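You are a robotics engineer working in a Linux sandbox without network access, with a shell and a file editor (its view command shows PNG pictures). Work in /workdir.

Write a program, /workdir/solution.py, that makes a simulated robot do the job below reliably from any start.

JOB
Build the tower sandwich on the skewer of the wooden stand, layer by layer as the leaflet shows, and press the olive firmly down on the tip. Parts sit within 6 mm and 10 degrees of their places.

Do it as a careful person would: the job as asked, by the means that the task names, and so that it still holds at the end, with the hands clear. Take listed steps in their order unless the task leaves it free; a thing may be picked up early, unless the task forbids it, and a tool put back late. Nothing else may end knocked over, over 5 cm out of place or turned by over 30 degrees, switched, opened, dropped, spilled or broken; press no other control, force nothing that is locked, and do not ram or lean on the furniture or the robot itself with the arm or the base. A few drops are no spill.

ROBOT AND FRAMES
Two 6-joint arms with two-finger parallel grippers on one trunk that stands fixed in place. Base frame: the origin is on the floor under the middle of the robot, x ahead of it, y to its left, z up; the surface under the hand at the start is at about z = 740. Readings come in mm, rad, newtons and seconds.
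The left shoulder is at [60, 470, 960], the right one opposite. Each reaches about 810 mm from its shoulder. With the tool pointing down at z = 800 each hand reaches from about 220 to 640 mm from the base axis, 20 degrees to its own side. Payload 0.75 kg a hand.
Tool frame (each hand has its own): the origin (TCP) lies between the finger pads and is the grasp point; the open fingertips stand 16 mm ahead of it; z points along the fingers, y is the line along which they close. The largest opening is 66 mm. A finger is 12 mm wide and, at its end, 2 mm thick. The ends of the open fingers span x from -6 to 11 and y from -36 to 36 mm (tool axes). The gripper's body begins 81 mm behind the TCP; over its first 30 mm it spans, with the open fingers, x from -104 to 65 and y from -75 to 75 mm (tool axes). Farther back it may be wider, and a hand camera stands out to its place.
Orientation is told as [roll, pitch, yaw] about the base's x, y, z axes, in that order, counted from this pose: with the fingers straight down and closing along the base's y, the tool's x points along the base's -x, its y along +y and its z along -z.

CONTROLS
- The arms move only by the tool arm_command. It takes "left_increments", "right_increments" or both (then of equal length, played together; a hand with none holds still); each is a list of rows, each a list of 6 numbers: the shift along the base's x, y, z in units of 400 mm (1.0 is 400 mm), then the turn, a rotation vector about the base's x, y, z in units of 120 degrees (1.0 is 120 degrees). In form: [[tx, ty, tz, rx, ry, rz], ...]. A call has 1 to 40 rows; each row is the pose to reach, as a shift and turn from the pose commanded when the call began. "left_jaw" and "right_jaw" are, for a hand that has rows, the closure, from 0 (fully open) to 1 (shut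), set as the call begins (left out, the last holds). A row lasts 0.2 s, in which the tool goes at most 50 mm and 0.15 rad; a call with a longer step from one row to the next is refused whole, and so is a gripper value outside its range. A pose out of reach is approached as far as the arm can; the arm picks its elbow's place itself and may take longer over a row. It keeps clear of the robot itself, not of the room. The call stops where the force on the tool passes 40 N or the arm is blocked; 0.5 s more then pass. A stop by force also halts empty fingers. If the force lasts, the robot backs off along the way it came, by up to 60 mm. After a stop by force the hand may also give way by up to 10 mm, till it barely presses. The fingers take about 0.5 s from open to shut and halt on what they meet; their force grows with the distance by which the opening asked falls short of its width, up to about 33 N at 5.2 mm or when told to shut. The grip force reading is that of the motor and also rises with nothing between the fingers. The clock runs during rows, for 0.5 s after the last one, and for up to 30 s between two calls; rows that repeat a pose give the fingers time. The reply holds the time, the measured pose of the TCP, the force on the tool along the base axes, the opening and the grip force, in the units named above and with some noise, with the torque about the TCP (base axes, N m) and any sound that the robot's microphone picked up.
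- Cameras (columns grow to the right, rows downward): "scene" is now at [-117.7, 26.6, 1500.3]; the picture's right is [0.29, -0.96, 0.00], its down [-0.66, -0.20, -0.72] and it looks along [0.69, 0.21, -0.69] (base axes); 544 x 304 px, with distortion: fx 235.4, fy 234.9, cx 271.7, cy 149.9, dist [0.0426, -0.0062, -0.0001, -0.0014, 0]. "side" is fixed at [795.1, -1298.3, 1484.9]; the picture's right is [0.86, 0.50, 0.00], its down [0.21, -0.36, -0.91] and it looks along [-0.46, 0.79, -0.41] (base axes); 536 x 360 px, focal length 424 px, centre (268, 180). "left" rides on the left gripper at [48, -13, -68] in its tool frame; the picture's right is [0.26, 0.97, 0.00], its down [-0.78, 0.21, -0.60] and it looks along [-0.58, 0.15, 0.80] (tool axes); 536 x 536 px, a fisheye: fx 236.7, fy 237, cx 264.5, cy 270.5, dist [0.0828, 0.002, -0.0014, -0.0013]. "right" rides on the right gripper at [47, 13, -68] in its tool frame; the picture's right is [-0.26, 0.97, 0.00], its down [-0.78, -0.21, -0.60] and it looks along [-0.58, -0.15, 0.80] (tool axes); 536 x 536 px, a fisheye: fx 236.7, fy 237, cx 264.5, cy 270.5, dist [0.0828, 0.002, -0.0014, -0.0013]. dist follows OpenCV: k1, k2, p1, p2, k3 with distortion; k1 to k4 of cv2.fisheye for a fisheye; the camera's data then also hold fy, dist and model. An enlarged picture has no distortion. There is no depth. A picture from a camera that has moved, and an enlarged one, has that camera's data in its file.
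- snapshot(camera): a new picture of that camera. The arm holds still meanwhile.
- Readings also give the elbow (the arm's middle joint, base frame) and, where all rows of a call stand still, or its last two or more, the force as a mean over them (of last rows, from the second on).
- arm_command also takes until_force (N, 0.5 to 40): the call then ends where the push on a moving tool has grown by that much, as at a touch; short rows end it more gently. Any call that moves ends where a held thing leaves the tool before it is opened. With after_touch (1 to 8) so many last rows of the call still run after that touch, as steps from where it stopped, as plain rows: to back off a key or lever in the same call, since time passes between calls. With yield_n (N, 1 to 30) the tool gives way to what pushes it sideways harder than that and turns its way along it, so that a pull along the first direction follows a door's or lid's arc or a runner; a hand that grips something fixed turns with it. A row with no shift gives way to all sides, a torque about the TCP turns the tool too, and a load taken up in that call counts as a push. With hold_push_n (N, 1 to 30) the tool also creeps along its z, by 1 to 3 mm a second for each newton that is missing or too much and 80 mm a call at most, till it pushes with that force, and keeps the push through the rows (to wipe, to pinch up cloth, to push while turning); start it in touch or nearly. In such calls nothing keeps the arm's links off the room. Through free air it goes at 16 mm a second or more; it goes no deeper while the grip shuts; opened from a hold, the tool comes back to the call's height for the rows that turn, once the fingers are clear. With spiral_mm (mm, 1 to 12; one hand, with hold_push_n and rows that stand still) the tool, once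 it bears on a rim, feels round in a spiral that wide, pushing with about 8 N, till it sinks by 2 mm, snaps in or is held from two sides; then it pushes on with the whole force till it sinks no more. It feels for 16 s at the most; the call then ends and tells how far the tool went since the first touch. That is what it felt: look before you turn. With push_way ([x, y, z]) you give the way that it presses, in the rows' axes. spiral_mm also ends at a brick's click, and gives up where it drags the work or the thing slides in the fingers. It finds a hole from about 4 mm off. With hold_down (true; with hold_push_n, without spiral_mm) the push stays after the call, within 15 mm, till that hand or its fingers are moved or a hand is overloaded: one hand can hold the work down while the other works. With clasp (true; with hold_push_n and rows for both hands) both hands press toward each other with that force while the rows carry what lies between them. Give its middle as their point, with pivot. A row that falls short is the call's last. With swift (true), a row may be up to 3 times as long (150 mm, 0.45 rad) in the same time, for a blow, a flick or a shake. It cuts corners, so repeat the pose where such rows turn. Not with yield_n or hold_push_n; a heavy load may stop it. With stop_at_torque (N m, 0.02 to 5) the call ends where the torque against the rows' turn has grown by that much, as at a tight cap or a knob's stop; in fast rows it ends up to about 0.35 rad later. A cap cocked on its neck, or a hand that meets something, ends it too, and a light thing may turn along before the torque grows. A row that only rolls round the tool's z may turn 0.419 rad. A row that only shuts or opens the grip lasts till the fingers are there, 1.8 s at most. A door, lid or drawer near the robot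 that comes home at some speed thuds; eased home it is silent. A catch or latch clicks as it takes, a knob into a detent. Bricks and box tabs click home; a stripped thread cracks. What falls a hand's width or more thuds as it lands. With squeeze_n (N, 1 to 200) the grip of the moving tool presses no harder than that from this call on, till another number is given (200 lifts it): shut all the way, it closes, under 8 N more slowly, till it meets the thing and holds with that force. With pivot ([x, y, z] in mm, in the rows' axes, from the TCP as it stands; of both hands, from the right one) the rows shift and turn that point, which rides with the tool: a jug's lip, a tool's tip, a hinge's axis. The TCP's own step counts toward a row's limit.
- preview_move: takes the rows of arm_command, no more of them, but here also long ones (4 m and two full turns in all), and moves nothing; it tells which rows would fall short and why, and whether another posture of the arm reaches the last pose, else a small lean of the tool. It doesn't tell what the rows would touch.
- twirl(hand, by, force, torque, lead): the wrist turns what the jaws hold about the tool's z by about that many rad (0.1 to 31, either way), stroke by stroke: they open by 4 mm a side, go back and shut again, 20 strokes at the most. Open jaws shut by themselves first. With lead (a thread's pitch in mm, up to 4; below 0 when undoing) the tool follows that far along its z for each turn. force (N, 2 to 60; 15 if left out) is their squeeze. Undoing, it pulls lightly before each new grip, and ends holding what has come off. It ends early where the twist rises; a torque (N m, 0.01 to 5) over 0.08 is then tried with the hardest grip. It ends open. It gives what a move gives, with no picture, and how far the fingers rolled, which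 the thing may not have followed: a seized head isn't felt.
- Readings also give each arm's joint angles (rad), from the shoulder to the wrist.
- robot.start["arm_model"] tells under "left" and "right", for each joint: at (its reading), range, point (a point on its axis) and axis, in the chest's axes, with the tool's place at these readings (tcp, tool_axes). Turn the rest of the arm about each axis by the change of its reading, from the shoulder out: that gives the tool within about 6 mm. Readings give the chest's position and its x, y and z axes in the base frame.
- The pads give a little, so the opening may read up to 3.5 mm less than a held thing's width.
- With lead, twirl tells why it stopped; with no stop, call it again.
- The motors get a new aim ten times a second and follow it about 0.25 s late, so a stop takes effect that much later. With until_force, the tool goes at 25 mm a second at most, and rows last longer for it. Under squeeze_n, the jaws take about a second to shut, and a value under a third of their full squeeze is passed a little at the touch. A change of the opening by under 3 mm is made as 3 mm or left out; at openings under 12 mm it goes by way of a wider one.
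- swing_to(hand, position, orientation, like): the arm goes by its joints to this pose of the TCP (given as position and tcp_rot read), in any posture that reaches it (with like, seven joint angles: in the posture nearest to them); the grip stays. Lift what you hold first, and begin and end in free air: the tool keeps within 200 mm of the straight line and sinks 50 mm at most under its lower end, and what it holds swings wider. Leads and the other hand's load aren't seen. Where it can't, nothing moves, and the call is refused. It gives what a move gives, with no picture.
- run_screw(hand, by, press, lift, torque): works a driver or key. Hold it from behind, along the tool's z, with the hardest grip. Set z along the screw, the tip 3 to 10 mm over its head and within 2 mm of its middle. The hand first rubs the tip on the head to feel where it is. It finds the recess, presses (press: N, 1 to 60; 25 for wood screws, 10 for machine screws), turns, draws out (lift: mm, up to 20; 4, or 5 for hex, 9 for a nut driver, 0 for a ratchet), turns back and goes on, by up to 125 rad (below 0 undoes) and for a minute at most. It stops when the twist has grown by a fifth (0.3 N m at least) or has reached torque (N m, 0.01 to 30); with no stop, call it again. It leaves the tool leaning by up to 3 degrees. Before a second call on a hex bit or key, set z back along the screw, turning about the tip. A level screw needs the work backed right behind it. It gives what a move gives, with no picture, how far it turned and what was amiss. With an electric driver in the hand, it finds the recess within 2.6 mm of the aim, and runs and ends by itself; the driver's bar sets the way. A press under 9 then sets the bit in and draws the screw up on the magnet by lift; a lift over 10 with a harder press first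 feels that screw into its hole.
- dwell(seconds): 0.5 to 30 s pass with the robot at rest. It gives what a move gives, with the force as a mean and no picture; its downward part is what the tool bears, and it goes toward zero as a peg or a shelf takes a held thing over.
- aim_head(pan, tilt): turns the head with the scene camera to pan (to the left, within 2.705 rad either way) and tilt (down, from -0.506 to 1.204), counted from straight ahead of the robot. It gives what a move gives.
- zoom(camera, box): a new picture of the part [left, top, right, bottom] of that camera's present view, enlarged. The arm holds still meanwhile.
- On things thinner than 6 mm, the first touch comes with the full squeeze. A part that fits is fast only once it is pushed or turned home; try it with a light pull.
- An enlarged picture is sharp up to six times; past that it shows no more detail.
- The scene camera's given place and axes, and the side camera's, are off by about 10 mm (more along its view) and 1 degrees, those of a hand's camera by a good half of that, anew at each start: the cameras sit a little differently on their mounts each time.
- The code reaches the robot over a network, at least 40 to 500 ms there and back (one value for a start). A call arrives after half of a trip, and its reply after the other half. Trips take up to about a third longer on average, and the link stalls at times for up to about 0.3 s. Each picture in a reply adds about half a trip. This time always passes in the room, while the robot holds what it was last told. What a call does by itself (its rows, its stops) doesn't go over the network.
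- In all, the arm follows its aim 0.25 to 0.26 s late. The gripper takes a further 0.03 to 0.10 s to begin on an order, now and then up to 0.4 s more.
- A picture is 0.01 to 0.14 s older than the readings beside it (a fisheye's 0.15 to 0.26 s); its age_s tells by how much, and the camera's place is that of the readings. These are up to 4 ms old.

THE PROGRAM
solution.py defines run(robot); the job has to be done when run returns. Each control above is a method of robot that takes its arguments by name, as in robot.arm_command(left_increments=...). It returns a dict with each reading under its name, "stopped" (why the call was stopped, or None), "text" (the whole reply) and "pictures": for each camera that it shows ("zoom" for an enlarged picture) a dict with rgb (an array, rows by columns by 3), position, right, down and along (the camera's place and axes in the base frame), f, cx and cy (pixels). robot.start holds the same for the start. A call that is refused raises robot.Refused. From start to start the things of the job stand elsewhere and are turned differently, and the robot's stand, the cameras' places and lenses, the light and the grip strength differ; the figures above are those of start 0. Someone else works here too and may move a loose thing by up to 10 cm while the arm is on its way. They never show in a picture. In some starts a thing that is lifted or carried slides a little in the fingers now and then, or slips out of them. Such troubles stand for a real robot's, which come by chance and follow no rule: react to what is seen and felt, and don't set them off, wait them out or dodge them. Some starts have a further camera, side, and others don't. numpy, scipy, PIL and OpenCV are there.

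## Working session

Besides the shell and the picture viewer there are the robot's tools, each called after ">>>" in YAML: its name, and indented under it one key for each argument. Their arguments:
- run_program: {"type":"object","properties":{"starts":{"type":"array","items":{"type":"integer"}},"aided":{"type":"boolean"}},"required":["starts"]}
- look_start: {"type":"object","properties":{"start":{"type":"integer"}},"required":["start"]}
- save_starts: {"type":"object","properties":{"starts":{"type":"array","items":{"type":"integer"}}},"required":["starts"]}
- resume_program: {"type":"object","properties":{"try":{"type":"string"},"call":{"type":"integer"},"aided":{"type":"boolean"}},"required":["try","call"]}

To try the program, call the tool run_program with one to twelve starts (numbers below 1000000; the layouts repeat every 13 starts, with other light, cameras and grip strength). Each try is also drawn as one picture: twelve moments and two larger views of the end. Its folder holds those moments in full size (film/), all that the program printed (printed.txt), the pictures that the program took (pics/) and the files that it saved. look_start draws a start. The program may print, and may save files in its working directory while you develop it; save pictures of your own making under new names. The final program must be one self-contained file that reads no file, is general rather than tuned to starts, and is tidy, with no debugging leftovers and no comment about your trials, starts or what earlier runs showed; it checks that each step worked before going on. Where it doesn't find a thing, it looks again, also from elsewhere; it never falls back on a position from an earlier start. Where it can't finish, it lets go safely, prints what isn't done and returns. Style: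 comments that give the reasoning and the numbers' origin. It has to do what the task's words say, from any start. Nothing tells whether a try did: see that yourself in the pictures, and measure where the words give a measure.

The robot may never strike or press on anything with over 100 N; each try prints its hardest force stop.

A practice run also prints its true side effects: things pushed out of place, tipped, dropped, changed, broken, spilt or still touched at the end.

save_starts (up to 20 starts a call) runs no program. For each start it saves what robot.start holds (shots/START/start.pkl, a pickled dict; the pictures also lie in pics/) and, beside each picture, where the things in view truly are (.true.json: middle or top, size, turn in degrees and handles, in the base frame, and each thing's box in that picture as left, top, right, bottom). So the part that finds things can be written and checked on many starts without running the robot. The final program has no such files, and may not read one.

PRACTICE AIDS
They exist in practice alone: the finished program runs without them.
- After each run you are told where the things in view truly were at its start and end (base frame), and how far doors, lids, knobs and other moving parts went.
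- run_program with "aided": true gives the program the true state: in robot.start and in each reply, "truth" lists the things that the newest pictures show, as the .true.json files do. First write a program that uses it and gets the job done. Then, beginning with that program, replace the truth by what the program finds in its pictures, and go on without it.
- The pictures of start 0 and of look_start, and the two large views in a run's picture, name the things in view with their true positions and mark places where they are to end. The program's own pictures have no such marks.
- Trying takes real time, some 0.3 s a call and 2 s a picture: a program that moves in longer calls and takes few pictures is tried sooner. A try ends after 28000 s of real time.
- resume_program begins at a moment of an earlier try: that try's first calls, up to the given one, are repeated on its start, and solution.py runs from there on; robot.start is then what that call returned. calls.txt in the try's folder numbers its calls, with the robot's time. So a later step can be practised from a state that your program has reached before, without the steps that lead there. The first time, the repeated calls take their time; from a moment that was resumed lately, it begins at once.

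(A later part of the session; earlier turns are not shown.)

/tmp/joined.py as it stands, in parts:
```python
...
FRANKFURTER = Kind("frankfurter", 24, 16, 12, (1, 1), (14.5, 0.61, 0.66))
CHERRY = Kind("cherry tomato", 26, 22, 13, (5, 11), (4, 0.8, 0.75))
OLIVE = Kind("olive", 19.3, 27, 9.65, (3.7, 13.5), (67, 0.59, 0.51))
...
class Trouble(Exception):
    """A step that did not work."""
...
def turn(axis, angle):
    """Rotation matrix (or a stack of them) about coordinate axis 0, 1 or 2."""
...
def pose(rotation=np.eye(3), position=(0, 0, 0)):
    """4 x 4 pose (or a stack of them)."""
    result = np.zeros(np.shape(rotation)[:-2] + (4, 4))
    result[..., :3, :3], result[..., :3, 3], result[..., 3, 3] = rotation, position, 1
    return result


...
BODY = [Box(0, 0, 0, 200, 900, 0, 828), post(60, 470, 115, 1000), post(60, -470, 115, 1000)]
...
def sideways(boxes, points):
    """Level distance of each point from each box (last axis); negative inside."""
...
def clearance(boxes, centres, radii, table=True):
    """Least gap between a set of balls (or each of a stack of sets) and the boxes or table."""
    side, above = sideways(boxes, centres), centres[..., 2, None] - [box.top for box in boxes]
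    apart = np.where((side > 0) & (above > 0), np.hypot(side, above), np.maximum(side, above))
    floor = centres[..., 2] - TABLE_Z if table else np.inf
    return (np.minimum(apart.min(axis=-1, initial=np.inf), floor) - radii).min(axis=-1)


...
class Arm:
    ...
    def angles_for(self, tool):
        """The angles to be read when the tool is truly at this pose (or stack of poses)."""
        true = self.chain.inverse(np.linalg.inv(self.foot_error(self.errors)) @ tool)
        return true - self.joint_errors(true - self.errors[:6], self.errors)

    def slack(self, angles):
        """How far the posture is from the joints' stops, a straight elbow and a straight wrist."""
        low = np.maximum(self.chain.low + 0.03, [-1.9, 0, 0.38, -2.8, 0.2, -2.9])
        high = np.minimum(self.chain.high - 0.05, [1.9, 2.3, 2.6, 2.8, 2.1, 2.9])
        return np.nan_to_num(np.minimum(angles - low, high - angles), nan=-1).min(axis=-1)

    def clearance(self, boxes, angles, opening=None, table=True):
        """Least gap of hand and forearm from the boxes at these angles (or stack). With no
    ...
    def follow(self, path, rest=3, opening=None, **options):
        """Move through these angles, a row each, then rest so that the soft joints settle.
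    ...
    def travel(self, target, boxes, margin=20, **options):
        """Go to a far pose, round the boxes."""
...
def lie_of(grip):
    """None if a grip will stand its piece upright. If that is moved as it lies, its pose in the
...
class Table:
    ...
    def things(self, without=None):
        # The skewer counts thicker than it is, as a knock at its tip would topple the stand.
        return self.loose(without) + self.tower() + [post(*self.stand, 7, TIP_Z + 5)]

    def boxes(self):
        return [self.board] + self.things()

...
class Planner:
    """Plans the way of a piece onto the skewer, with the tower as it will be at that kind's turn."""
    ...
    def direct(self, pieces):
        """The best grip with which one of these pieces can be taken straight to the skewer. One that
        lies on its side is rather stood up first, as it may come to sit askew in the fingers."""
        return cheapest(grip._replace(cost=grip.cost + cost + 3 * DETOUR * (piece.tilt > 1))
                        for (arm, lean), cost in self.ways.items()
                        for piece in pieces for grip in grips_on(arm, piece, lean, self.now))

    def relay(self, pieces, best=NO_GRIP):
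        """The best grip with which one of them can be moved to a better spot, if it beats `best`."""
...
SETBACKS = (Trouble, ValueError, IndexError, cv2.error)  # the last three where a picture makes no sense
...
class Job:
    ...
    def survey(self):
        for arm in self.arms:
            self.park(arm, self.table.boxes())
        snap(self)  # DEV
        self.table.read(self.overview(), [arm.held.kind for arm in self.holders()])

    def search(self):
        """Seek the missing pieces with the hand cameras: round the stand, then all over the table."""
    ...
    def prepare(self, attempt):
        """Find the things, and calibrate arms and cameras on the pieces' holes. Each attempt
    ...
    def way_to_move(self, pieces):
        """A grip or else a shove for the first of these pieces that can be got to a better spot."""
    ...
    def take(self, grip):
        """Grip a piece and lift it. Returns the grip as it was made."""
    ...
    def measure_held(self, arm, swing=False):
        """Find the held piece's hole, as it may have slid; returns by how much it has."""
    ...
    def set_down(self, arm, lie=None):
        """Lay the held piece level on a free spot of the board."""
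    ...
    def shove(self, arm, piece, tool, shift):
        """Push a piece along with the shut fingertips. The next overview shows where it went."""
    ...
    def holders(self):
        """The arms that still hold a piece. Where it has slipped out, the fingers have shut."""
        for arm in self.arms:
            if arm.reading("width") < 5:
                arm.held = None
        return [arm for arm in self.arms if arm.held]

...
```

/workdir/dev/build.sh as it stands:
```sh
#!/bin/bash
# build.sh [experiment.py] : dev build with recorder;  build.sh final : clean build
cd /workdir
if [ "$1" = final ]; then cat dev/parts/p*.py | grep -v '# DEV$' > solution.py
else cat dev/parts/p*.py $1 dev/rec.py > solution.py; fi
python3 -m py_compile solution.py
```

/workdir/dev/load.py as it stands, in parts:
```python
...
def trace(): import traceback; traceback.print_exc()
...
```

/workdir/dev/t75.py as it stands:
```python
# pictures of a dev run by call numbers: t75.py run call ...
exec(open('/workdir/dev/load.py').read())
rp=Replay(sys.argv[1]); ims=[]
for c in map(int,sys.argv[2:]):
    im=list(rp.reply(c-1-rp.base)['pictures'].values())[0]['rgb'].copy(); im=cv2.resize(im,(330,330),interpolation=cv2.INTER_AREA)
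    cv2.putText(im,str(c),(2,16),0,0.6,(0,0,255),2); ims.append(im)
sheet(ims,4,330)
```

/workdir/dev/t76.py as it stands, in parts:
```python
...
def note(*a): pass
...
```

```bash
cd /workdir && cat > dev/exp_lying.py <<'E'


# ---- experiment: stout pieces are let fall, and fetched again
def fetch(job, kind):
    table = job.table
    for a in job.arms: a.mishaps = []
    for attempt in range(9):
        try:
            job.survey()
            if job.holders():
                job.set_down(job.holders()[0]); continue
            if all(p.kind is not kind for p in table.pieces): job.search()
            pieces = [p for p in table.pieces if p.kind is kind]
            planner = Planner(job.arms, table, kind)
            grip = planner.relay(pieces, planner.direct(pieces))
            if grip.cost >= 100:
                grip = job.way_to_move(pieces); job.moves.clear()
            if grip.cost >= 100:
                table.pieces = [p for p in table.pieces if p not in pieces]
                raise Trouble("no grip")
            if isinstance(grip, Shove):
                note("LAYER SHOVE"); job.shove(grip.arm, grip.piece, grip.tool, grip.shift); continue
            note("LAYER", str(grip.piece), "tilt %.2f" % grip.piece.tilt, grip.piece.axis, grip.arm.side, "lean", grip.lean, "cost %.1f" % grip.cost, "RELAY" * grip.relay, "ASLIES" * (lie_of(grip) is not None))
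            grip = job.take(grip)
            if grip.relay:
                job.set_down(grip.arm, lie_of(grip)); note("found LAID", table.pieces[-1].axis); continue
            job.measure_held(grip.arm, swing=True)
            note("found FETCHED", kind.name, attempt)
            return grip.arm
        except SETBACKS:
            trace()
            for arm in job.arms: arm.mishaps.append(arm.tool)
    note("found FAILED", kind.name)
def run(robot):
    job = Job(robot); job.prepare(0); rng = np.random.default_rng()
    for kind in (OLIVE,) * 6 + (FRANKFURTER, FRANKFURTER, CHERRY, CHERRY) + (OLIVE,) * 4:
        arm = fetch(job, kind)
        if not arm: continue
        for _ in range(600):
            spot = np.array([rng.uniform(430, 610), rng.uniform(-150, 330), rng.uniform(778, 805)])
            tool = pose(turn(2, rng.uniform(-3, 3)) @ turn(1, rng.uniform(0.7, 1.6) * rng.choice([-1, 1])), spot) @ np.linalg.inv(arm.held.frame)
            a = arm.angles_for(tool)
            if arm.slack(a) > 0.05 and arm.clearance(job.table.boxes() + BODY, a) > 10 and sideways(job.table.things(), spot).min() > 35:
                try: arm.travel(tool, job.table.boxes())
                except Trouble: trace(); continue
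                break
        note("DROP", kind.name, (arm.tool @ arm.held.frame)[:3, 3])
        arm.held = None; arm.follow([], 3, 50)
E
dev/build.sh dev/exp_lying.py
```

```text
(no output)
```

>>> run_program:
  starts: [1012,1009,1010,1005,1007]

```text
start 1012: the program ran to its end; ended at 2263 s after 1164 calls; force stops 0; side effects: none; picture: runs/055_start1012/film.png
truly, at the start (base frame, mm): wooden skewer stand middle [404.0, 54.0, 874.0], turned 2.0 degrees; large toast square middle [560.0, 340.0, 758.0], turned -90.0 degrees; chicken patty middle [567.0, 202.0, 758.0], turned 5.0 degrees; cheddar square middle [292.0, -96.0, 753.0], turned -99.0 degrees; tomato round middle [599.0, -317.0, 756.0], turned 106.0 degrees; large toast square middle [582.0, 459.0, 758.0], turned 52.0 degrees; omelette square middle [465.0, 245.0, 757.0], turned -91.0 degrees; sausage round middle [488.0, -230.0, 757.0], turned 149.0 degrees; tomato round middle [408.0, -297.0, 756.0], turned 92.0 degrees; medium toast square middle [381.0, 317.0, 758.0], turned 42.0 degrees; cheddar square middle [666.0, -209.0, 744.0], turned -169.0 degrees; sausage round middle [558.0, -195.0, 757.0], turned -81.0 degrees; cucumber round middle [339.0, -240.0, 756.0], turned 53.0 degrees; medium toast square middle [353.0, 509.0, 758.0], turned 5.0 degrees; cucumber round middle [375.0, -160.0, 756.0], turned -86.0 degrees; small toast square middle [313.0, 189.0, 758.0], turned -62.0 degrees
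truly, at the end (base frame, mm): wooden skewer stand middle [404.0, 54.0, 874.0], turned 2.0 degrees; large toast square middle [560.0, 340.0, 758.0], turned -90.0 degrees; chicken patty middle [567.0, 202.0, 758.0], turned 5.0 degrees; cheddar square middle [292.0, -96.0, 753.0], turned -99.0 degrees; tomato round middle [599.0, -317.0, 756.0], turned 106.0 degrees; large toast square middle [582.0, 459.0, 758.0], turned 52.0 degrees; omelette square middle [465.0, 245.0, 757.0], turned -91.0 degrees; sausage round middle [488.0, -230.0, 757.0], turned 149.0 degrees; tomato round middle [408.0, -297.0, 756.0], turned 92.0 degrees; medium toast square middle [381.0, 317.0, 758.0], turned 42.0 degrees; cheddar square middle [666.0, -209.0, 744.0], turned -169.0 degrees; sausage round middle [558.0, -195.0, 757.0], turned -81.0 degrees; cucumber round middle [339.0, -240.0, 756.0], turned 53.0 degrees; medium toast square middle [353.0, 509.0, 758.0], turned 5.0 degrees; cucumber round middle [375.0, -160.0, 756.0], turned -86.0 degrees; small toast square middle [313.0, 189.0, 758.0], turned -62.0 degrees
real 1863 s {'arm_command': 1236, 'aim_head': 0, 'dwell': 0, 'snapshot': 105, 'zoom': 295} cpu 206 MB 534

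start 1009: the program ran to its end; ended at 3729 s after 2217 calls; force stops 0; side effects: none; picture: runs/055_start1009/film.png
truly, at the start (base frame, mm): wooden skewer stand middle [442.0, 95.0, 874.0], turned 166.0 degrees; large toast square middle [601.0, 332.0, 758.0], turned -90.0 degrees; chicken patty middle [620.0, 197.0, 758.0], turned -179.0 degrees; cheddar square middle [465.0, -167.0, 756.0], turned 30.0 degrees; tomato round middle [651.0, -316.0, 756.0], turned 68.0 degrees; large toast square middle [531.0, 503.0, 758.0], turned -43.0 degrees; omelette square middle [506.0, 238.0, 757.0], turned -91.0 degrees; sausage round middle [505.0, -296.0, 757.0], turned 1.0 degrees; tomato round middle [636.0, -170.0, 756.0], turned -11.0 degrees; medium toast square middle [345.0, 360.0, 758.0], turned 78.0 degrees; cheddar square middle [606.0, 84.0, 756.0], turned 64.0 degrees; sausage round middle [562.0, -189.0, 757.0], turned -75.0 degrees; cucumber round middle [431.0, -257.0, 756.0], turned 0.0 degrees; medium toast square middle [432.0, 519.0, 758.0], turned -93.0 degrees; cucumber round middle [380.0, -318.0, 756.0], turned -138.0 degrees; small toast square middle [345.0, 479.0, 758.0], turned -87.0 degrees
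truly, at the end (base frame, mm): wooden skewer stand middle [442.0, 95.0, 874.0], turned 166.0 degrees; large toast square middle [601.0, 332.0, 758.0], turned -90.0 degrees; chicken patty middle [620.0, 197.0, 758.0], turned -179.0 degrees; cheddar square middle [465.0, -167.0, 756.0], turned 30.0 degrees; tomato round middle [651.0, -316.0, 756.0], turned 68.0 degrees; large toast square middle [531.0, 503.0, 758.0], turned -43.0 degrees; omelette square middle [506.0, 238.0, 757.0], turned -91.0 degrees; sausage round middle [505.0, -296.0, 757.0], turned 1.0 degrees; tomato round middle [636.0, -170.0, 756.0], turned -11.0 degrees; medium toast square middle [345.0, 360.0, 758.0], turned 78.0 degrees; cheddar square middle [606.0, 84.0, 756.0], turned 64.0 degrees; sausage round middle [562.0, -189.0, 757.0], turned -75.0 degrees; cucumber round middle [431.0, -257.0, 756.0], turned 0.0 degrees; medium toast square middle [432.0, 519.0, 758.0], turned -93.0 degrees; cucumber round middle [380.0, -318.0, 756.0], turned -138.0 degrees; small toast square middle [345.0, 479.0, 758.0], turned -87.0 degrees
real 2776 s {'arm_command': 1916, 'aim_head': 0, 'dwell': 1, 'snapshot': 102, 'zoom': 402} cpu 340 MB 543

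start 1010: the program ran to its end; ended at 1674 s after 916 calls; force stops 0; side effects: none; picture: runs/055_start1010/film.png
truly, at the start (base frame, mm): wooden skewer stand middle [500.0, 140.0, 874.0], turned -90.0 degrees; large toast square middle [642.0, 382.0, 758.0], turned 165.0 degrees; chicken patty middle [610.0, 295.0, 758.0], turned -84.0 degrees; cheddar square middle [469.0, -292.0, 756.0], turned 165.0 degrees; tomato round middle [626.0, -144.0, 756.0], turned 5.0 degrees; large toast square middle [633.0, 516.0, 758.0], turned -121.0 degrees; omelette square middle [515.0, 295.0, 757.0], turned -91.0 degrees; sausage round middle [682.0, -266.0, 752.0], turned 20.0 degrees; tomato round middle [598.0, -269.0, 756.0], turned 79.0 degrees; medium toast square middle [473.0, 386.0, 758.0], turned -117.0 degrees; cheddar square middle [623.0, 130.0, 756.0], turned -63.0 degrees; sausage round middle [515.0, -110.0, 757.0], turned -86.0 degrees; cucumber round middle [509.0, -194.0, 756.0], turned 128.0 degrees; medium toast square middle [523.0, 536.0, 758.0], turned 60.0 degrees; cucumber round middle [418.0, -138.0, 756.0], turned -82.0 degrees; small toast square middle [403.0, 280.0, 758.0], turned -84.0 degrees
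truly, at the end (base frame, mm): wooden skewer stand middle [500.0, 140.0, 874.0], turned -90.0 degrees; large toast square middle [642.0, 382.0, 758.0], turned 165.0 degrees; chicken patty middle [610.0, 295.0, 758.0], turned -84.0 degrees; cheddar square middle [469.0, -292.0, 756.0], turned 165.0 degrees; tomato round middle [626.0, -144.0, 756.0], turned 5.0 degrees; large toast square middle [633.0, 516.0, 758.0], turned -121.0 degrees; omelette square middle [515.0, 295.0, 757.0], turned -91.0 degrees; sausage round middle [682.0, -266.0, 752.0], turned 20.0 degrees; tomato round middle [598.0, -269.0, 756.0], turned 79.0 degrees; medium toast square middle [473.0, 386.0, 758.0], turned -117.0 degrees; cheddar square middle [623.0, 130.0, 756.0], turned -63.0 degrees; sausage round middle [515.0, -110.0, 757.0], turned -86.0 degrees; cucumber round middle [509.0, -194.0, 756.0], turned 128.0 degrees; medium toast square middle [523.0, 536.0, 758.0], turned 60.0 degrees; cucumber round middle [418.0, -138.0, 756.0], turned -82.0 degrees; small toast square middle [403.0, 280.0, 758.0], turned -84.0 degrees
real 1406 s {'arm_command': 881, 'aim_head': 0, 'dwell': 1, 'snapshot': 71, 'zoom': 256} cpu 178 MB 555

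start 1005: the program ran to its end; ended at 2670 s after 1605 calls; force stops 0; side effects: none; picture: runs/055_start1005/film.png
truly, at the start (base frame, mm): wooden skewer stand middle [438.0, 41.0, 874.0], turned -91.0 degrees; large toast square middle [677.0, 368.0, 746.0], turned -16.0 degrees; chicken patty middle [568.0, 125.0, 758.0], turned -171.0 degrees; cheddar square middle [291.0, -118.0, 756.0], turned -23.0 degrees; tomato round middle [608.0, -321.0, 754.0], turned 58.0 degrees; large toast square middle [546.0, 339.0, 758.0], turned -113.0 degrees; omelette square middle [468.0, 204.0, 757.0], turned 125.0 degrees; sausage round middle [474.0, -231.0, 757.0], turned -141.0 degrees; tomato round middle [543.0, -211.0, 756.0], turned -92.0 degrees; medium toast square middle [358.0, 284.0, 758.0], turned 104.0 degrees; cheddar square middle [508.0, -113.0, 756.0], turned 87.0 degrees; sausage round middle [430.0, -363.0, 757.0], turned 164.0 degrees; cucumber round middle [357.0, -358.0, 756.0], turned -108.0 degrees; medium toast square middle [345.0, 414.0, 758.0], turned -12.0 degrees; cucumber round middle [383.0, -280.0, 756.0], turned -64.0 degrees; small toast square middle [297.0, 94.0, 758.0], turned -158.0 degrees
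truly, at the end (base frame, mm): wooden skewer stand middle [438.0, 41.0, 874.0], turned -91.0 degrees; large toast square middle [677.0, 368.0, 746.0], turned -16.0 degrees; chicken patty middle [568.0, 125.0, 758.0], turned -171.0 degrees; cheddar square middle [291.0, -118.0, 756.0], turned -23.0 degrees; tomato round middle [608.0, -321.0, 754.0], turned 58.0 degrees; large toast square middle [546.0, 339.0, 758.0], turned -113.0 degrees; omelette square middle [468.0, 204.0, 757.0], turned 125.0 degrees; sausage round middle [474.0, -231.0, 757.0], turned -141.0 degrees; tomato round middle [543.0, -211.0, 756.0], turned -92.0 degrees; medium toast square middle [358.0, 284.0, 758.0], turned 104.0 degrees; cheddar square middle [508.0, -113.0, 756.0], turned 87.0 degrees; sausage round middle [430.0, -363.0, 757.0], turned 164.0 degrees; cucumber round middle [357.0, -358.0, 756.0], turned -108.0 degrees; medium toast square middle [345.0, 414.0, 758.0], turned -12.0 degrees; cucumber round middle [383.0, -280.0, 756.0], turned -64.0 degrees; small toast square middle [297.0, 94.0, 758.0], turned -158.0 degrees
real 2082 s {'arm_command': 1403, 'aim_head': 0, 'dwell': 0, 'snapshot': 95, 'zoom': 303} cpu 265 MB 543

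start 1007: the program ran to its end; ended at 1350 s after 742 calls; force stops 0; side effects: none; picture: runs/055_start1007/film.png
truly, at the start (base frame, mm): wooden skewer stand middle [450.0, -2.0, 874.0], turned -115.0 degrees; large toast square middle [600.0, 293.0, 758.0], turned -89.0 degrees; chicken patty middle [608.0, 86.0, 758.0], turned -121.0 degrees; cheddar square middle [438.0, -141.0, 756.0], turned -174.0 degrees; tomato round middle [372.0, -368.0, 756.0], turned 56.0 degrees; large toast square middle [625.0, 472.0, 758.0], turned -50.0 degrees; omelette square middle [506.0, 197.0, 757.0], turned -90.0 degrees; sausage round middle [511.0, -356.0, 757.0], turned -128.0 degrees; tomato round middle [628.0, -223.0, 756.0], turned 165.0 degrees; medium toast square middle [505.0, 292.0, 758.0], turned -89.0 degrees; cheddar square middle [748.0, -283.0, 744.0], turned 32.0 degrees; sausage round middle [465.0, -275.0, 757.0], turned 64.0 degrees; cucumber round middle [655.0, -339.0, 756.0], turned 10.0 degrees; medium toast square middle [426.0, 390.0, 758.0], turned -109.0 degrees; cucumber round middle [381.0, -265.0, 756.0], turned 86.0 degrees; small toast square middle [405.0, 236.0, 758.0], turned 133.0 degrees
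truly, at the end (base frame, mm): wooden skewer stand middle [450.0, -2.0, 874.0], turned -115.0 degrees; large toast square middle [600.0, 293.0, 758.0], turned -89.0 degrees; chicken patty middle [608.0, 86.0, 758.0], turned -121.0 degrees; cheddar square middle [438.0, -141.0, 756.0], turned -174.0 degrees; tomato round middle [372.0, -368.0, 756.0], turned 56.0 degrees; large toast square middle [625.0, 472.0, 758.0], turned -50.0 degrees; omelette square middle [506.0, 197.0, 757.0], turned -90.0 degrees; sausage round middle [511.0, -356.0, 757.0], turned -128.0 degrees; tomato round middle [628.0, -223.0, 756.0], turned 165.0 degrees; medium toast square middle [505.0, 292.0, 758.0], turned -89.0 degrees; cheddar square middle [748.0, -283.0, 744.0], turned 32.0 degrees; sausage round middle [465.0, -275.0, 757.0], turned 64.0 degrees; cucumber round middle [655.0, -339.0, 756.0], turned 10.0 degrees; medium toast square middle [426.0, 390.0, 758.0], turned -109.0 degrees; cucumber round middle [381.0, -265.0, 756.0], turned 86.0 degrees; small toast square middle [404.0, 235.0, 758.0], turned 135.0 degrees
real 1161 s {'arm_command': 695, 'aim_head': 0, 'dwell': 0, 'snapshot': 104, 'zoom': 198} cpu 145 MB 539
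```

```bash
cd /workdir && for s in 1012 1009 1010 1005 1007; do echo "== $s"; grep "FETCHED\|FAILED" runs/055_start$s/log.txt | awk '{printf "%s:%s%s%s ", $1, substr($3,1,2)=="FA"?"FAIL-":"", substr($4,1,1), substr($3,1,2)=="FA"?"":$NF}'; echo; done; grep "LAYER\|Trouble\|LAID\|DROP\|FAILED\|FETCHED\|both" runs/055_start1009/log.txt | sed 's/<run_path>.//; s/ < .*//' | cut -c1-125 | sed -n 1,110p
```

```text
== 1012
149:o0 233:o3 432:FAIL-o 469:o1 524:o2 699:o7 719:f0 772:f2 792:c0 1025:FAIL-c 1045:o0 1067:o0 1106:o1 1162:o2 
== 1009
150:o0 354:FAIL-o 570:FAIL-o 787:FAIL-o 1000:FAIL-o 1211:FAIL-o 1230:f0 1294:f2 1314:c0 1358:c1 1571:FAIL-o 1787:FAIL-o 2004:FAIL-o 2217:FAIL-o 
== 1010
176:o1 196:o0 307:o4 346:o1 477:o6 538:o2 556:f0 597:f1 619:c0 663:c1 702:o1 776:o3 862:o4 914:o2 
== 1005
150:o0 232:o3 444:FAIL-o 658:FAIL-o 844:o8 906:o2 924:f0 942:f0 961:c0 1002:c1 1213:FAIL-o 1406:FAIL-o 1422:o0 1605:FAIL-o 
== 1007
152:o0 197:o1 236:o1 312:o3 336:o0 401:o2 420:f0 479:f2 499:c0 540:c1 575:o1 597:o0 649:o2 740:o3 
 142 LAYER olive at (566, -40, 765) tilt 0.00 [-0.  0.  1.] right lean -0.75 cost 1.2  
 145     both [ 1.65 -0.88 -0.05] [-0. -0.  1.] 0.28
 150 found FETCHED olive 0
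 151 DROP olive [558.48  14.37 813.91]
 161 LAYER olive at (515, -16, 765) tilt 0.00 [-0.  0.  1.] right lean -0.75 cost 1.0  
 164     both [ 3.89 -0.38 -3.86] [ 1.   -0.01 -0.  ] 1.13
 167     both [-2.28  0.48  3.86] [-0.  0.  1.] 0.95
 169     both [ 4.28 -0.38 -3.87] [ 1.    0.02 -0.  ] 1.12
 169 Trouble: the olive can't be gripped as planned
 178 LAYER olive at (521, -16, 762) tilt 1.57 [ 1.    0.02 -0.  ] right lean -0.55 cost 17.6 RELAY ASLIES
 181     both [-1.76 -0.06  0.01] [ 1. -0. -0.] 1.09
 190 found LAID [-0.94 -0.34  0.  ]
 200 LAYER olive at (366, 0, 762) tilt 1.57 [ 0.94  0.35 -0.  ] right lean -0.55 cost 16.7 RELAY ASLIES
 203     both [ 1.24 -0.2  -0.02] [ 0.92  0.38 -0.  ] 1.08
 212 found LAID [-0.94 -0.34  0.  ]
 222 LAYER olive at (366, 0, 762) tilt 1.57 [-0.94 -0.34  0.  ] right lean -0.7 cost 6.3 RELAY 
 236 found LAID [ 0.17 -0.98  0.  ]
 246 LAYER olive at (492, -25, 762) tilt 1.57 [0.04 1.   0.  ] left lean -0.8 cost 9.6 RELAY 
 248     both [ 0.66  0.04 -0.03] [-0.03  1.    0.  ] 1.12
 250     both [-0.6   0.8   0.01] [-0.03  1.   -0.  ] 1.12
 259 found LAID [0.17 0.98 0.  ]
 269 LAYER olive at (392, 202, 762) tilt 1.57 [ 0.05  1.   -0.  ] left lean -0.7 cost 6.3 RELAY 
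 271     both [ 1.    0.17 -0.03] [0.13 0.99 0.  ] 0.80
 273     both [-0.73 -1.02  0.01] [ 0.14  0.99 -0.  ] 1.06
 285 found LAID [0. 1. 0.]
 295 LAYER olive at (391, 200, 762) tilt 1.57 [0. 1. 0.] left lean -0.7 cost 6.3 RELAY 
 308 found LAID [0. 1. 0.]
 318 LAYER olive at (391, 200, 762) tilt 1.57 [0. 1. 0.] left lean -0.7 cost 6.3 RELAY 
 331 found LAID [0. 1. 0.]
 341 LAYER olive at (391, 200, 762) tilt 1.57 [0. 1. 0.] left lean -0.7 cost 6.3 RELAY 
 354 found LAID [0. 1. 0.]
 354 found FAILED olive
 364 LAYER olive at (391, 200, 762) tilt 1.57 [0. 1. 0.] left lean -0.7 cost 6.3 RELAY 
 378 found LAID [0. 1. 0.]
 388 LAYER olive at (391, 200, 762) tilt 1.57 [0. 1. 0.] left lean -0.7 cost 6.3 RELAY 
 405 found LAID [0. 1. 0.]
 415 LAYER olive at (391, 200, 762) tilt 1.57 [0. 1. 0.] left lean -0.7 cost 6.3 RELAY 
 428 found LAID [0. 1. 0.]
 438 LAYER olive at (391, 200, 762) tilt 1.57 [0. 1. 0.] left lean -0.7 cost 6.3 RELAY 
 453 found LAID [0. 1. 0.]
 463 LAYER olive at (391, 200, 762) tilt 1.57 [0. 1. 0.] left lean -0.7 cost 6.3 RELAY 
 476 found LAID [0. 1. 0.]
 486 LAYER olive at (393, 200, 762) tilt 1.57 [ 0.22  0.98 -0.  ] left lean -0.7 cost 6.3 RELAY 
 488     both [ 0.48 -1.14 -0.02] [0.14 0.99 0.  ] 1.11
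 490     both [-0.12  1.12 -0.01] [ 0.13  0.99 -0.  ] 1.16
 499 found LAID [0. 1. 0.]
 509 LAYER olive at (392, 204, 762) tilt 1.57 [-0.25  0.97  0.  ] left lean -0.8 cost 6.7 RELAY 
 511     both [ 0.42  1.14 -0.04] [-0.09  1.    0.  ] 0.79
 513     both [-0.17 -0.99  0.02] [-0.07  1.    0.  ] 1.01
 523 found LAID [0.17 0.98 0.  ]
 533 LAYER olive at (391, 200, 762) tilt 1.57 [0.17 0.98 0.  ] left lean -0.7 cost 6.3 RELAY 
 547 found LAID [0. 1. 0.]
 557 LAYER olive at (391, 200, 762) tilt 1.57 [0. 1. 0.] left lean -0.7 cost 6.3 RELAY 
 570 found LAID [0. 1. 0.]
 570 found FAILED olive
 580 LAYER olive at (391, 200, 762) tilt 1.57 [0. 1. 0.] left lean -0.7 cost 6.3 RELAY 
 594 found LAID [0. 1. 0.]
 604 LAYER olive at (391, 200, 762) tilt 1.57 [0. 1. 0.] left lean -0.7 cost 6.3 RELAY 
 618 found LAID [0. 1. 0.]
 628 LAYER olive at (391, 200, 762) tilt 1.57 [0. 1. 0.] left lean -0.7 cost 6.3 RELAY 
 641 found LAID [0. 1. 0.]
 651 LAYER olive at (391, 200, 762) tilt 1.57 [0. 1. 0.] left lean -0.7 cost 6.3 RELAY 
 666 found LAID [0. 1. 0.]
 676 LAYER olive at (391, 200, 762) tilt 1.57 [0. 1. 0.] left lean -0.7 cost 6.3 RELAY 
 692 found LAID [0. 1. 0.]
 702 LAYER olive at (391, 200, 762) tilt 1.57 [0. 1. 0.] left lean -0.7 cost 6.3 RELAY 
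 717 found LAID [0. 1. 0.]
 727 LAYER olive at (392, 200, 762) tilt 1.57 [-0.04  1.   -0.  ] left lean -0.7 cost 6.3 RELAY 
 729     both [ 1.    0.46 -0.02] [0.07 1.   0.  ] 0.82
 731     both [-0.6  -1.14  0.  ] [ 0.09  1.   -0.  ] 1.07
 741 found LAID [0. 1. 0.]
 751 LAYER olive at (391, 200, 762) tilt 1.57 [0. 1. 0.] left lean -0.7 cost 6.3 RELAY 
 764 found LAID [0. 1. 0.]
 774 LAYER olive at (391, 200, 762) tilt 1.57 [0. 1. 0.] left lean -0.7 cost 6.3 RELAY 
 787 found LAID [0. 1. 0.]
 787 found FAILED olive
 797 LAYER olive at (391, 200, 762) tilt 1.57 [0. 1. 0.] left lean -0.7 cost 6.3 RELAY 
 810 found LAID [0. 1. 0.]
 820 LAYER olive at (393, 201, 762) tilt 1.57 [-0.  1. -0.] left lean -0.7 cost 6.3 RELAY 
 822     both [ 0.77  0.44 -0.03] [0.07 1.   0.  ] 0.82
 824     both [-0.52 -1.44  0.02] [ 0.09  1.   -0.  ] 1.08
 833 found LAID [0. 1. 0.]
 843 LAYER olive at (391, 201, 762) tilt 1.57 [ 0.25  0.97 -0.  ] left lean -0.7 cost 6.3 RELAY 
 845     both [ 0.47 -1.21 -0.02] [0.16 0.99 0.  ] 1.12
 847     both [-0.31  1.31 -0.  ] [ 0.15  0.99 -0.  ] 1.14
 857 found LAID [0. 1. 0.]
 867 LAYER olive at (394, 201, 762) tilt 1.57 [ 0.12  0.99 -0.  ] left lean -0.7 cost 6.3 RELAY 
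 869     both [ 0.68 -0.8  -0.02] [0.03 1.   0.  ] 1.16
 871     both [-0.53  0.88 -0.  ] [ 0.01  1.   -0.  ] 1.18
 880 found LAID [0. 1. 0.]
 890 LAYER olive at (391, 203, 762) tilt 1.57 [-0.08  1.    0.  ] left lean -0.7 cost 6.3 RELAY 
 892     both [ 0.8   0.55 -0.02] [-0.03  1.    0.  ] 0.76
 894     both [-0.17 -0.8  -0.  ] [-0.03  1.    0.  ] 1.04
 904 found LAID [0. 1. 0.]
 914 LAYER olive at (391, 200, 762) tilt 1.57 [0. 1. 0.] left lean -0.7 cost 6.3 RELAY 
 928 found LAID [0. 1. 0.]
 938 LAYER olive at (391, 200, 762) tilt 1.57 [0. 1. 0.] left lean -0.7 cost 6.3 RELAY 
 953 found LAID [0. 1. 0.]
 963 LAYER olive at (391, 200, 762) tilt 1.57 [0. 1. 0.] left lean -0.7 cost 6.3 RELAY 
 977 found LAID [0. 1. 0.]
 987 LAYER olive at (391, 200, 762) tilt 1.57 [0. 1. 0.] left lean -0.7 cost 6.3 RELAY 
1000 found LAID [0. 1. 0.]
1000 found FAILED olive
1010 LAYER olive at (391, 203, 762) tilt 1.57 [0.11 0.99 0.  ] left lean -0.7 cost 6.3 RELAY 
1012     both [ 1.01  1.9  -0.02] [0.09 1.   0.  ] 0.80
1014     both [-0.53 -0.93 -0.  ] [ 0.1  1.  -0. ] 1.07
1023 found LAID [0. 1. 0.]
1033 LAYER olive at (391, 200, 762) tilt 1.57 [0. 1. 0.] left lean -0.7 cost 6.3 RELAY 
1046 found LAID [0. 1. 0.]
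1056 LAYER olive at (391, 200, 762) tilt 1.57 [0. 1. 0.] left lean -0.7 cost 6.3 RELAY 
```

```bash
cd /workdir && sed -n '/^ 269/,/^ 318/p' runs/055_start1009/log.txt | grep -v "table\|grown" | cut -c1-130; python3 dev/t75.py 055_start1009 164 167 169 181 203 $(grep "locate" runs/055_start1009/log.txt | awk '$1>220 && $1<305 {print $1}' | head -11); sed -n 1,330p dev/parts/p3_shapes.py
```

```text
 269   found olive at (392, 202, 762) tilt 1.57
 269 LAYER olive at (392, 202, 762) tilt 1.57 [ 0.05  1.   -0.  ] left lean -0.7 cost 6.3 RELAY 
 271   locate [1.03 0.23 0.  ] [0.13 0.99 0.  ] 0.69
 271     both [ 1.    0.17 -0.03] [0.13 0.99 0.  ] 0.80
 273   locate [-0.73 -1.1   0.02] [ 0.14  0.99 -0.  ] 1.33
 273     both [-0.73 -1.02  0.01] [ 0.14  0.99 -0.  ] 1.06
 277   at grip [ 1.11 -0.14  1.41 -0.09 -0.16  0.24]
 279   set down at [391.35 200.   761.65] 180
 285 found LAID [0. 1. 0.]
 295 LAYER olive at (391, 200, 762) tilt 1.57 [0. 1. 0.] left lean -0.7 cost 6.3 RELAY 
 297   locate [1.22 4.03 0.01] [0.11 0.99 0.  ] 0.78
 299   locate [-0.36 -1.27 -0.02] [0.14 0.99 0.  ] 1.33
 301   at grip [-0.63  0.77 -0.46  0.33  0.18  0.06]
 303   set down at [391.35 200.   761.65] 180
 308 found LAID [0. 1. 0.]


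# ---------------------------------------------------------------- finding things

def is_square(kind):
    return kind.corner < kind.width / 2


def is_stout(kind):
    """Whether a thing can also lie on its side."""
    return kind.height > 0.6 * kind.width


def chamfer_of(kind):
    """Depth of the chamfer at the ends of a thing's hole."""
    return 0 if kind is CHERRY else 1.2


@cache
def vertices(kind):
    """Points on a thing's convex surface, in its own frame; its hole runs along z."""
    steps = 5 if is_square(kind) else 12
    arc = np.concatenate([np.linspace(0, np.pi / 2, steps) + i * np.pi / 2 for i in range(4)])
    middles = np.repeat([[1, 1], [-1, 1], [-1, -1], [1, -1]], steps, axis=0)
    rings = []
    # Cherry tomato and olive are ellipsoids whose ends are cut off.
    slopes = np.linspace(0, 0.9, 6) if kind in (CHERRY, OLIVE) else np.linspace(0, np.pi / 2, 3)
    for slope in slopes:
        inset = kind.bevel[0] * (1 - np.cos(slope)) / (1 - np.cos(slopes[-1]))
        level = kind.height / 2 - kind.bevel[1] * (1 - np.sin(slope) / np.sin(slopes[-1]))
        ring = (middles * (kind.width / 2 - kind.corner)
                + np.c_[np.cos(arc), np.sin(arc)] * (kind.corner - inset))
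        rings += [np.c_[ring, np.full(len(ring), side * level)] for side in (-1, 1)]
    return np.vstack(rings)


class Blob:
    """A connected patch of colour in a picture."""

    def __init__(self, picture, window, mask):
        self.picture, self.window, self.mask = picture, window, mask
        self.corner = np.array([window[1].start, window[0].start])
        self.area = mask.sum()
        self.middle = np.array(ndimage.center_of_mass(mask))[::-1] + self.corner
        self.depth = ndimage.distance_transform_edt(np.pad(mask, 1))[1:-1, 1:-1]
        inner = picture.rgb[window][self.depth > 0.3 * self.depth.max()]
        self.hsv = cv2.cvtColor(np.median(inner, axis=0)[None, None], cv2.COLOR_RGB2HSV)[0, 0]

    def colour_cost(self, kind, white=None):
        """Squared distance from a kind's colour, in units of the cameras' spread."""
        hue, saturation, brightness = kind.colour
        cost = (((self.hsv[0] - hue + 180) % 360 - 180) / (3 + 0.1 * hue)) ** 2
        cost += ((self.hsv[1] - saturation) / 0.09) ** 2
        return cost + ((np.log(self.hsv[2] / white / brightness) / 0.2) ** 2 if white else 0)

    @cached_property
    def hole(self):
        """Pixel of the middle of the dark hole, or None. Side walls and toast's stripes are dark
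        too, but only the hole is bright all round: it is a pit that could be filled with light."""
        value = self.picture.smooth[self.window].max(axis=2)
        filled, before = np.where(self.depth > 0.2 * self.depth.max() + 1, value.max(), value), None
        while not np.array_equal(filled, before):
            filled, before = np.maximum(cv2.erode(filled, np.ones((3, 3))), value), filled
        pit = 1 - (value + 1) / (filled + 1)
        if pit.max() < 0.3:
            return None
        weight = np.clip(pit / pit.max() - 0.2, 0, 0.4)
        parts = ndimage.label(weight > 0)[0]
        weight *= parts == parts.ravel()[pit.argmax()]
        return np.array(ndimage.center_of_mass(weight))[::-1] + self.corner

    @cached_property
    def rim(self):
        """Pixels of the outline, each moved to the steepest change of colour across it."""
        contours = cv2.findContours(np.pad(self.mask, 1).astype(np.uint8), cv2.RETR_EXTERNAL,
                                    cv2.CHAIN_APPROX_NONE)[0]
        line = max(contours, key=len)[:, 0] - 1.0 + self.corner
        line = ndimage.gaussian_filter1d(line, 1.5, axis=0, mode="wrap")
        along = np.roll(line, -2, axis=0) - np.roll(line, 2, axis=0)
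        pick = slice(None, None, len(line) // 150 + 1)
        line, normal = line[pick], unit(along[pick, ::-1] * [-1, 1] + 1e-9)
        reach = np.linspace(-1, 1, 21) * max(3.5, np.sqrt(self.area) / 35)
        profile = self.picture.sample(line[:, None] + normal[:, None] * reach[:, None],
                                      self.picture.smooth)
        slope = np.linalg.norm(profile[:, 2:] - profile[:, :-2], axis=2)
        weight = np.maximum(slope - 0.7 * slope.max(axis=1, keepdims=True), 0) + 1e-9
        line = line + normal * (weight @ reach[1:-1] / weight.sum(axis=1))[:, None]
        sharp = slope.max(axis=1) > 6  # the rim of a reflection is no edge
        return line[sharp & self.picture.shows(line, 5)]


def find_blobs(picture, mask=None, least=60):
    labels = ndimage.label(ndimage.binary_fill_holes(picture.vivid if mask is None else mask))[0]
    patches = [(window, labels[window] == number + 1)
               for number, window in enumerate(ndimage.find_objects(labels))]
    return [Blob(picture, window, patch) for window, patch in patches if patch.sum() >= least]


def silhouette(picture, points):
    """Mask of what a convex body covers in a picture."""
    mask = np.zeros(picture.rgb.shape[:2], np.uint8)
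    cv2.fillConvexPoly(mask, cv2.convexHull(picture.project(points).round().astype(np.int32)), 1)
    return mask > 0


def outside_hull(points, corners):
    """Signed distance of 2-D points from the convex hull of some corners."""
    hull = corners[cv2.convexHull(corners.astype(np.float32), returnPoints=False)[:, 0]]
    edges = np.roll(hull, -1, axis=0) - hull
    lengths = np.linalg.norm(edges, axis=1)
    real = lengths > 1e-3
    normals = edges[real, ::-1] * [1, -1] / lengths[real, None]
    return (points @ normals.T - np.sum(normals * hull[real], axis=1)).max(axis=1)


def mouth_of(kind, frame, eye):
    """Where the hole looks dark: at the foot of the nearer chamfer."""
    facing = np.sign((eye - frame[:3, 3]) @ frame[:3, 2])
    return frame[:3, 3] + frame[:3, 2] * facing * (kind.height / 2 - chamfer_of(kind))


class Outline:
    """A blob's rim and hole, as rays against which a thing's pose is measured."""

    def __init__(self, blob, near, with_hole=True):
        picture = blob.picture
        self.eye = picture.frame[:3, 3]
        self.range = np.linalg.norm(near - self.eye)
        ahead = (near - self.eye) / self.range
        across = unit(np.cross(ahead, np.eye(3)[np.argmin(np.abs(ahead))]))
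        self.axes = np.array([across, np.cross(ahead, across), ahead]).T
        self.points = self.flatten(picture.rays(blob.rim))
        self.hole = None if blob.hole is None else self.flatten(picture.rays(blob.hole))[0]
        # An edge is good to half a pixel, and no thing is shaped truer than to 0.3 mm.
        self.noise = np.hypot(0.5 * self.range / picture.focal[0], 0.3)
        # Neighbouring rim points err alike, so a whole rim counts as 30 measurements.
        self.weights = np.r_[np.full(len(self.points), 30 / len(self.points)), [3 * with_hole] * 2]

    def flatten(self, directions):
        local = directions @ self.axes
        return local[:, :2] * (self.range / np.maximum(local[:, 2:], 1e-3))

    def misses(self, kind, frame):
        """How far each rim point lies outside the silhouette, and the hole off its place,
        in units of their noise."""
        rim = outside_hull(self.points, self.flatten(place(frame, vertices(kind)) - self.eye))
        if kind in (OLIVE, PLATE):  # they have no hole on top
            hole = np.zeros(2)
        elif self.hole is None:  # it should show within about 50 degrees of its axis
            hole = np.full(2, 20 * max(abs(frame[:3, 2] @ self.axes[:, 2]) - 0.65, 0))
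        else:
            hole = (self.hole - self.flatten(mouth_of(kind, frame, self.eye)[None] - self.eye)[0])
            hole = hole / (0.5 + self.noise)
        return np.r_[rim / self.noise, hole]


def fit_pose(kind, prior, outlines, spread, contacts=lambda frame: np.zeros(3)):
    """The pose whose silhouettes fit best, and the misfit (0: perfect, over 1: poor).

    `spread` is how far each of the six parts of the pose may be from `prior`;
    `contacts` gives three misses of a pose against what the thing rests on.
    """
    spread = np.array(spread, float)
    weights = np.concatenate([outline.weights for outline in outlines])

    def misses(step):
        frame = nudged(prior, step)
        return np.concatenate([o.misses(kind, frame) for o in outlines] + [contacts(frame)])

    step, probe = np.zeros(6), np.array([0.05] * 3 + [0.002] * 3)
    for scale in (12, 8, 5, 3, 2, 2, 1.5, 1.5, 1.5, 1.5):  # outliers count less and less
        miss = misses(step)
        slopes = np.array([misses(step + change) - miss for change in np.diag(probe)]).T / probe
        trust = np.r_[weights / (1 + (miss[:-3] / scale) ** 2) ** (1 if scale > 2 else 2), 1, 1, 1]
        stiffness = slopes.T @ (slopes * trust[:, None]) + np.diag(spread ** -2)
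        damping = np.diag([0.02] * 3 + [20] * 3)
        step = step - np.linalg.solve(stiffness + damping,
                                      slopes.T @ (trust * miss) + step / spread ** 2)
    return nudged(prior, step), np.average(np.log1p(misses(step)[:-3] ** 2), weights=weights)


class Piece:
    """A thing of a known kind and its pose; z of the pose runs along the hole."""

    def __init__(self, kind, frame, blob=None):
        self.kind, self.frame, self.blob = kind, frame, blob

    @property
    def middle(self):
        return self.frame[:3, 3]

    @property
    def axis(self):
        return self.frame[:3, 2]

    @property
    def tilt(self):
        return np.arccos(min(abs(self.axis[2]), 1))

    @property
    def surface(self):
        return place(self.frame, vertices(self.kind))
    def __str__(self): return "%s at (%.0f, %.0f, %.0f)" % (self.kind.name, *self.middle)  # DEV


# A way to rest: on which box, how tilted and toward which headings, and leaning on which other box.
Attitude = namedtuple("Attitude", "handicap floor tilt headings prop")


def attitudes(kind, supports, on_level):
    """The ways a thing can rest on the supports, with its middle on a line of sight."""
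    ways = []
    for floor in supports:
        spot = on_level(floor.top + kind.height / 2)
        props = [box for box in supports if box.top > floor.top + 3]
        outside = sideways([floor] + props, spot)
        if outside[0] > 8 or np.any(outside[1:] < -8):
            continue
        handicap = 0.2 * (floor.top > BOARD_Z)
        ways.append(Attitude(handicap, floor, 0, [0], None))
        # A slice seldom stands on its edge, and an upright olive seen aslant looks like one that lies.
        ways.append(Attitude(handicap + (0.1 if kind in (FRANKFURTER, CHERRY) else 0.5), floor,
                             np.pi / 2, np.arange(8) * np.pi / 8, None))
        for prop, apart in zip(props, outside[1:]):
            if apart < 0.7 * kind.width + 8:
                slope = sideways([prop], spot + np.eye(3)[:2])[:, 0] - apart
                ways += [Attitude(handicap + 0.1, floor, tilt, [np.arctan2(slope[1], slope[0])], prop)
                         for tilt in (0.4, 0.8)]
    return ways


def contacts_of(kind, way, frame):
    """How far a pose is from standing on its floor, and from having its prop's edge in the plane
    of its underside, in units of what is allowed: 0.1 mm, 0.5 mm and 0.02 rad."""
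    middle, axis = frame[:3, 3], frame[:3, 2]
    afloat = place(frame, vertices(kind))[:, 2].min() - way.floor.top
    if not way.prop:
        return np.array([afloat / 0.1, 0, 0])
    outward, along, _ = turn(2, way.headings[0]).T
    edge = middle - sideways([way.prop], middle)[0] * outward + (way.prop.top - middle[2]) * UP
    askew = axis @ along / (0.2 if way.prop.corner else 0.02)  # on a round edge it can roll
    return np.array([afloat / 0.1, ((middle - edge) @ axis - kind.height / 2) / 0.5, askew])


def unrest(kind, frame, way, supports):
    """By how many mm a pose hangs beside its floor, reaches into a support, or misses its prop."""
    surface = place(frame, vertices(kind))
    sunk = np.minimum(-sideways(supports, surface), np.array(supports)[:, 6] - surface[:, 2:]).max()
    return max(sideways([way.floor], frame[:3, 3])[0], sunk, abs(contacts_of(kind, way, frame)[1]) / 2)


def explain(kind, outlines, supports):
    """The likeliest resting pose of a thing of this kind with these outlines, and its misfit."""
    eye, ahead = outlines[0].eye, outlines[0].axes[:, 2]

    def on_level(height):
        return eye + ahead * (height - eye[2]) / ahead[2]

    found = [(np.inf, None)]
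    for way in attitudes(kind, supports, on_level):
        starts, ground = [], way.floor.top
        for heading in way.headings:
            for spin in np.arange(6) * np.pi / 12 if is_square(kind) else [0]:
                rotation = turn(2, heading) @ turn(1, way.tilt) @ turn(2, spin)
                starts.append(pose(rotation, on_level(ground - (vertices(kind) @ rotation[2]).min())))
        start = min(starts, key=lambda frame: np.abs(outlines[0].misses(kind, frame)[:-2]).mean())
        sway = 0.3 if way.prop else 0.001
        frame, misfit = fit_pose(kind, start, outlines, [30, 30, 10, sway, sway, 1],
                                 partial(contacts_of, kind, way))
        misfit += way.handicap + 0.15 * max(unrest(kind, frame, way, supports) - 2, 0)
        found.append((misfit, frame))
    misfit, frame = min(found, key=lambda entry: entry[0])
    return frame, misfit


def identify(blobs, wanted, white, supports):
    """Share the wanted kinds out among the blobs by colour, size and shape."""
    worst = 45
    costs, pieces = np.full((len(blobs), len(wanted)), worst, float), {}
    for row, blob in enumerate(blobs):
        if len(blob.rim) < 15:
            continue
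        outline = Outline(blob, blob.picture.on_level(blob.middle, BOARD_Z + 2)[0])
        size = np.ptp(outline.points, axis=0).max()
        for kind in dict.fromkeys(wanted):
            cost = blob.colour_cost(kind, white)
            if cost < 25 and 0.7 < size / max(kind.width, kind.height) < 1.7:
                frame, misfit = explain(kind, [outline], supports)
                pieces[row, kind] = Piece(kind, frame, blob)
                costs[row, [other == kind for other in wanted]] = min(cost + 12 * misfit, worst)
    return [pieces[row, wanted[column]] for row, column in zip(*linear_sum_assignment(costs))
            if costs[row, column] < worst]


def part_from(picture, patch, apart):
    """Cut a piece out of a patch of colour in which it has merged with what it lies on or by.
    `apart` is each pixel's distance in mm from where it is expected, below zero within."""
    labels = np.select([~patch, apart > 0, apart > -5],
                       [cv2.GC_BGD, cv2.GC_PR_BGD, cv2.GC_PR_FGD], cv2.GC_FGD)
    labels = cv2.grabCut(np.uint8(picture.smooth[::2, ::2].clip(0, 255)), np.uint8(labels[::2, ::2]),
                         None, None, None, 4, cv2.GC_INIT_WITH_MASK)[0]
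    kept = np.float32((labels == cv2.GC_FGD) | (labels == cv2.GC_PR_FGD))
    return ndimage.binary_opening(cv2.resize(kept, patch.shape[::-1]) > 0.5, np.ones((7, 7)))


def outline_of(picture, piece, leeway):
    """A piece's outline in a close picture, within `leeway` mm of where it is expected."""
    scale = picture.focal[0] / np.linalg.norm(piece.middle - picture.frame[:3, 3])
    expected = silhouette(picture, piece.surface)
    outside, inside = map(ndimage.distance_transform_edt, (~expected, expected))
    apart = (outside - inside) / scale

    def best_blob(mask):
        blobs = [blob for blob in find_blobs(picture, mask, expected.sum() / 4) if len(blob.rim) > 20]
        if not blobs:
            raise Trouble(f"the {piece.kind.name} isn't where it should be")
        return max(blobs, key=lambda blob: expected[blob.window][blob.mask].sum())

    # Glossy sides mirror the board, and are then pale but bright.
    pale = (picture.tinge > 0.5) & (picture.smooth.max(axis=2) > 0.6 * picture.white)
    pale = ndimage.binary_opening(pale, np.ones((7, 7)))
    alike = picture.hue_apart(piece.kind.colour[0]) < 14 + 0.5 * piece.kind.colour[0]
    patch = ndimage.binary_fill_holes((picture.vivid | pale) & alike & (apart < leeway))
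    blob = best_blob(patch)
    if np.mean(apart[blob.window][blob.mask] > leeway - 2) > 0.005:
        note("  merged")  # DEV
        blob = best_blob(part_from(picture, patch, apart))
    ray = picture.rays(blob.middle)[0]
    # From straight above one sees through the hole of a flat piece, so it needn't be dark.
    return Outline(blob, picture.frame[:3, 3] + ray * picture.focal[0] / scale, is_stout(piece.kind))
```

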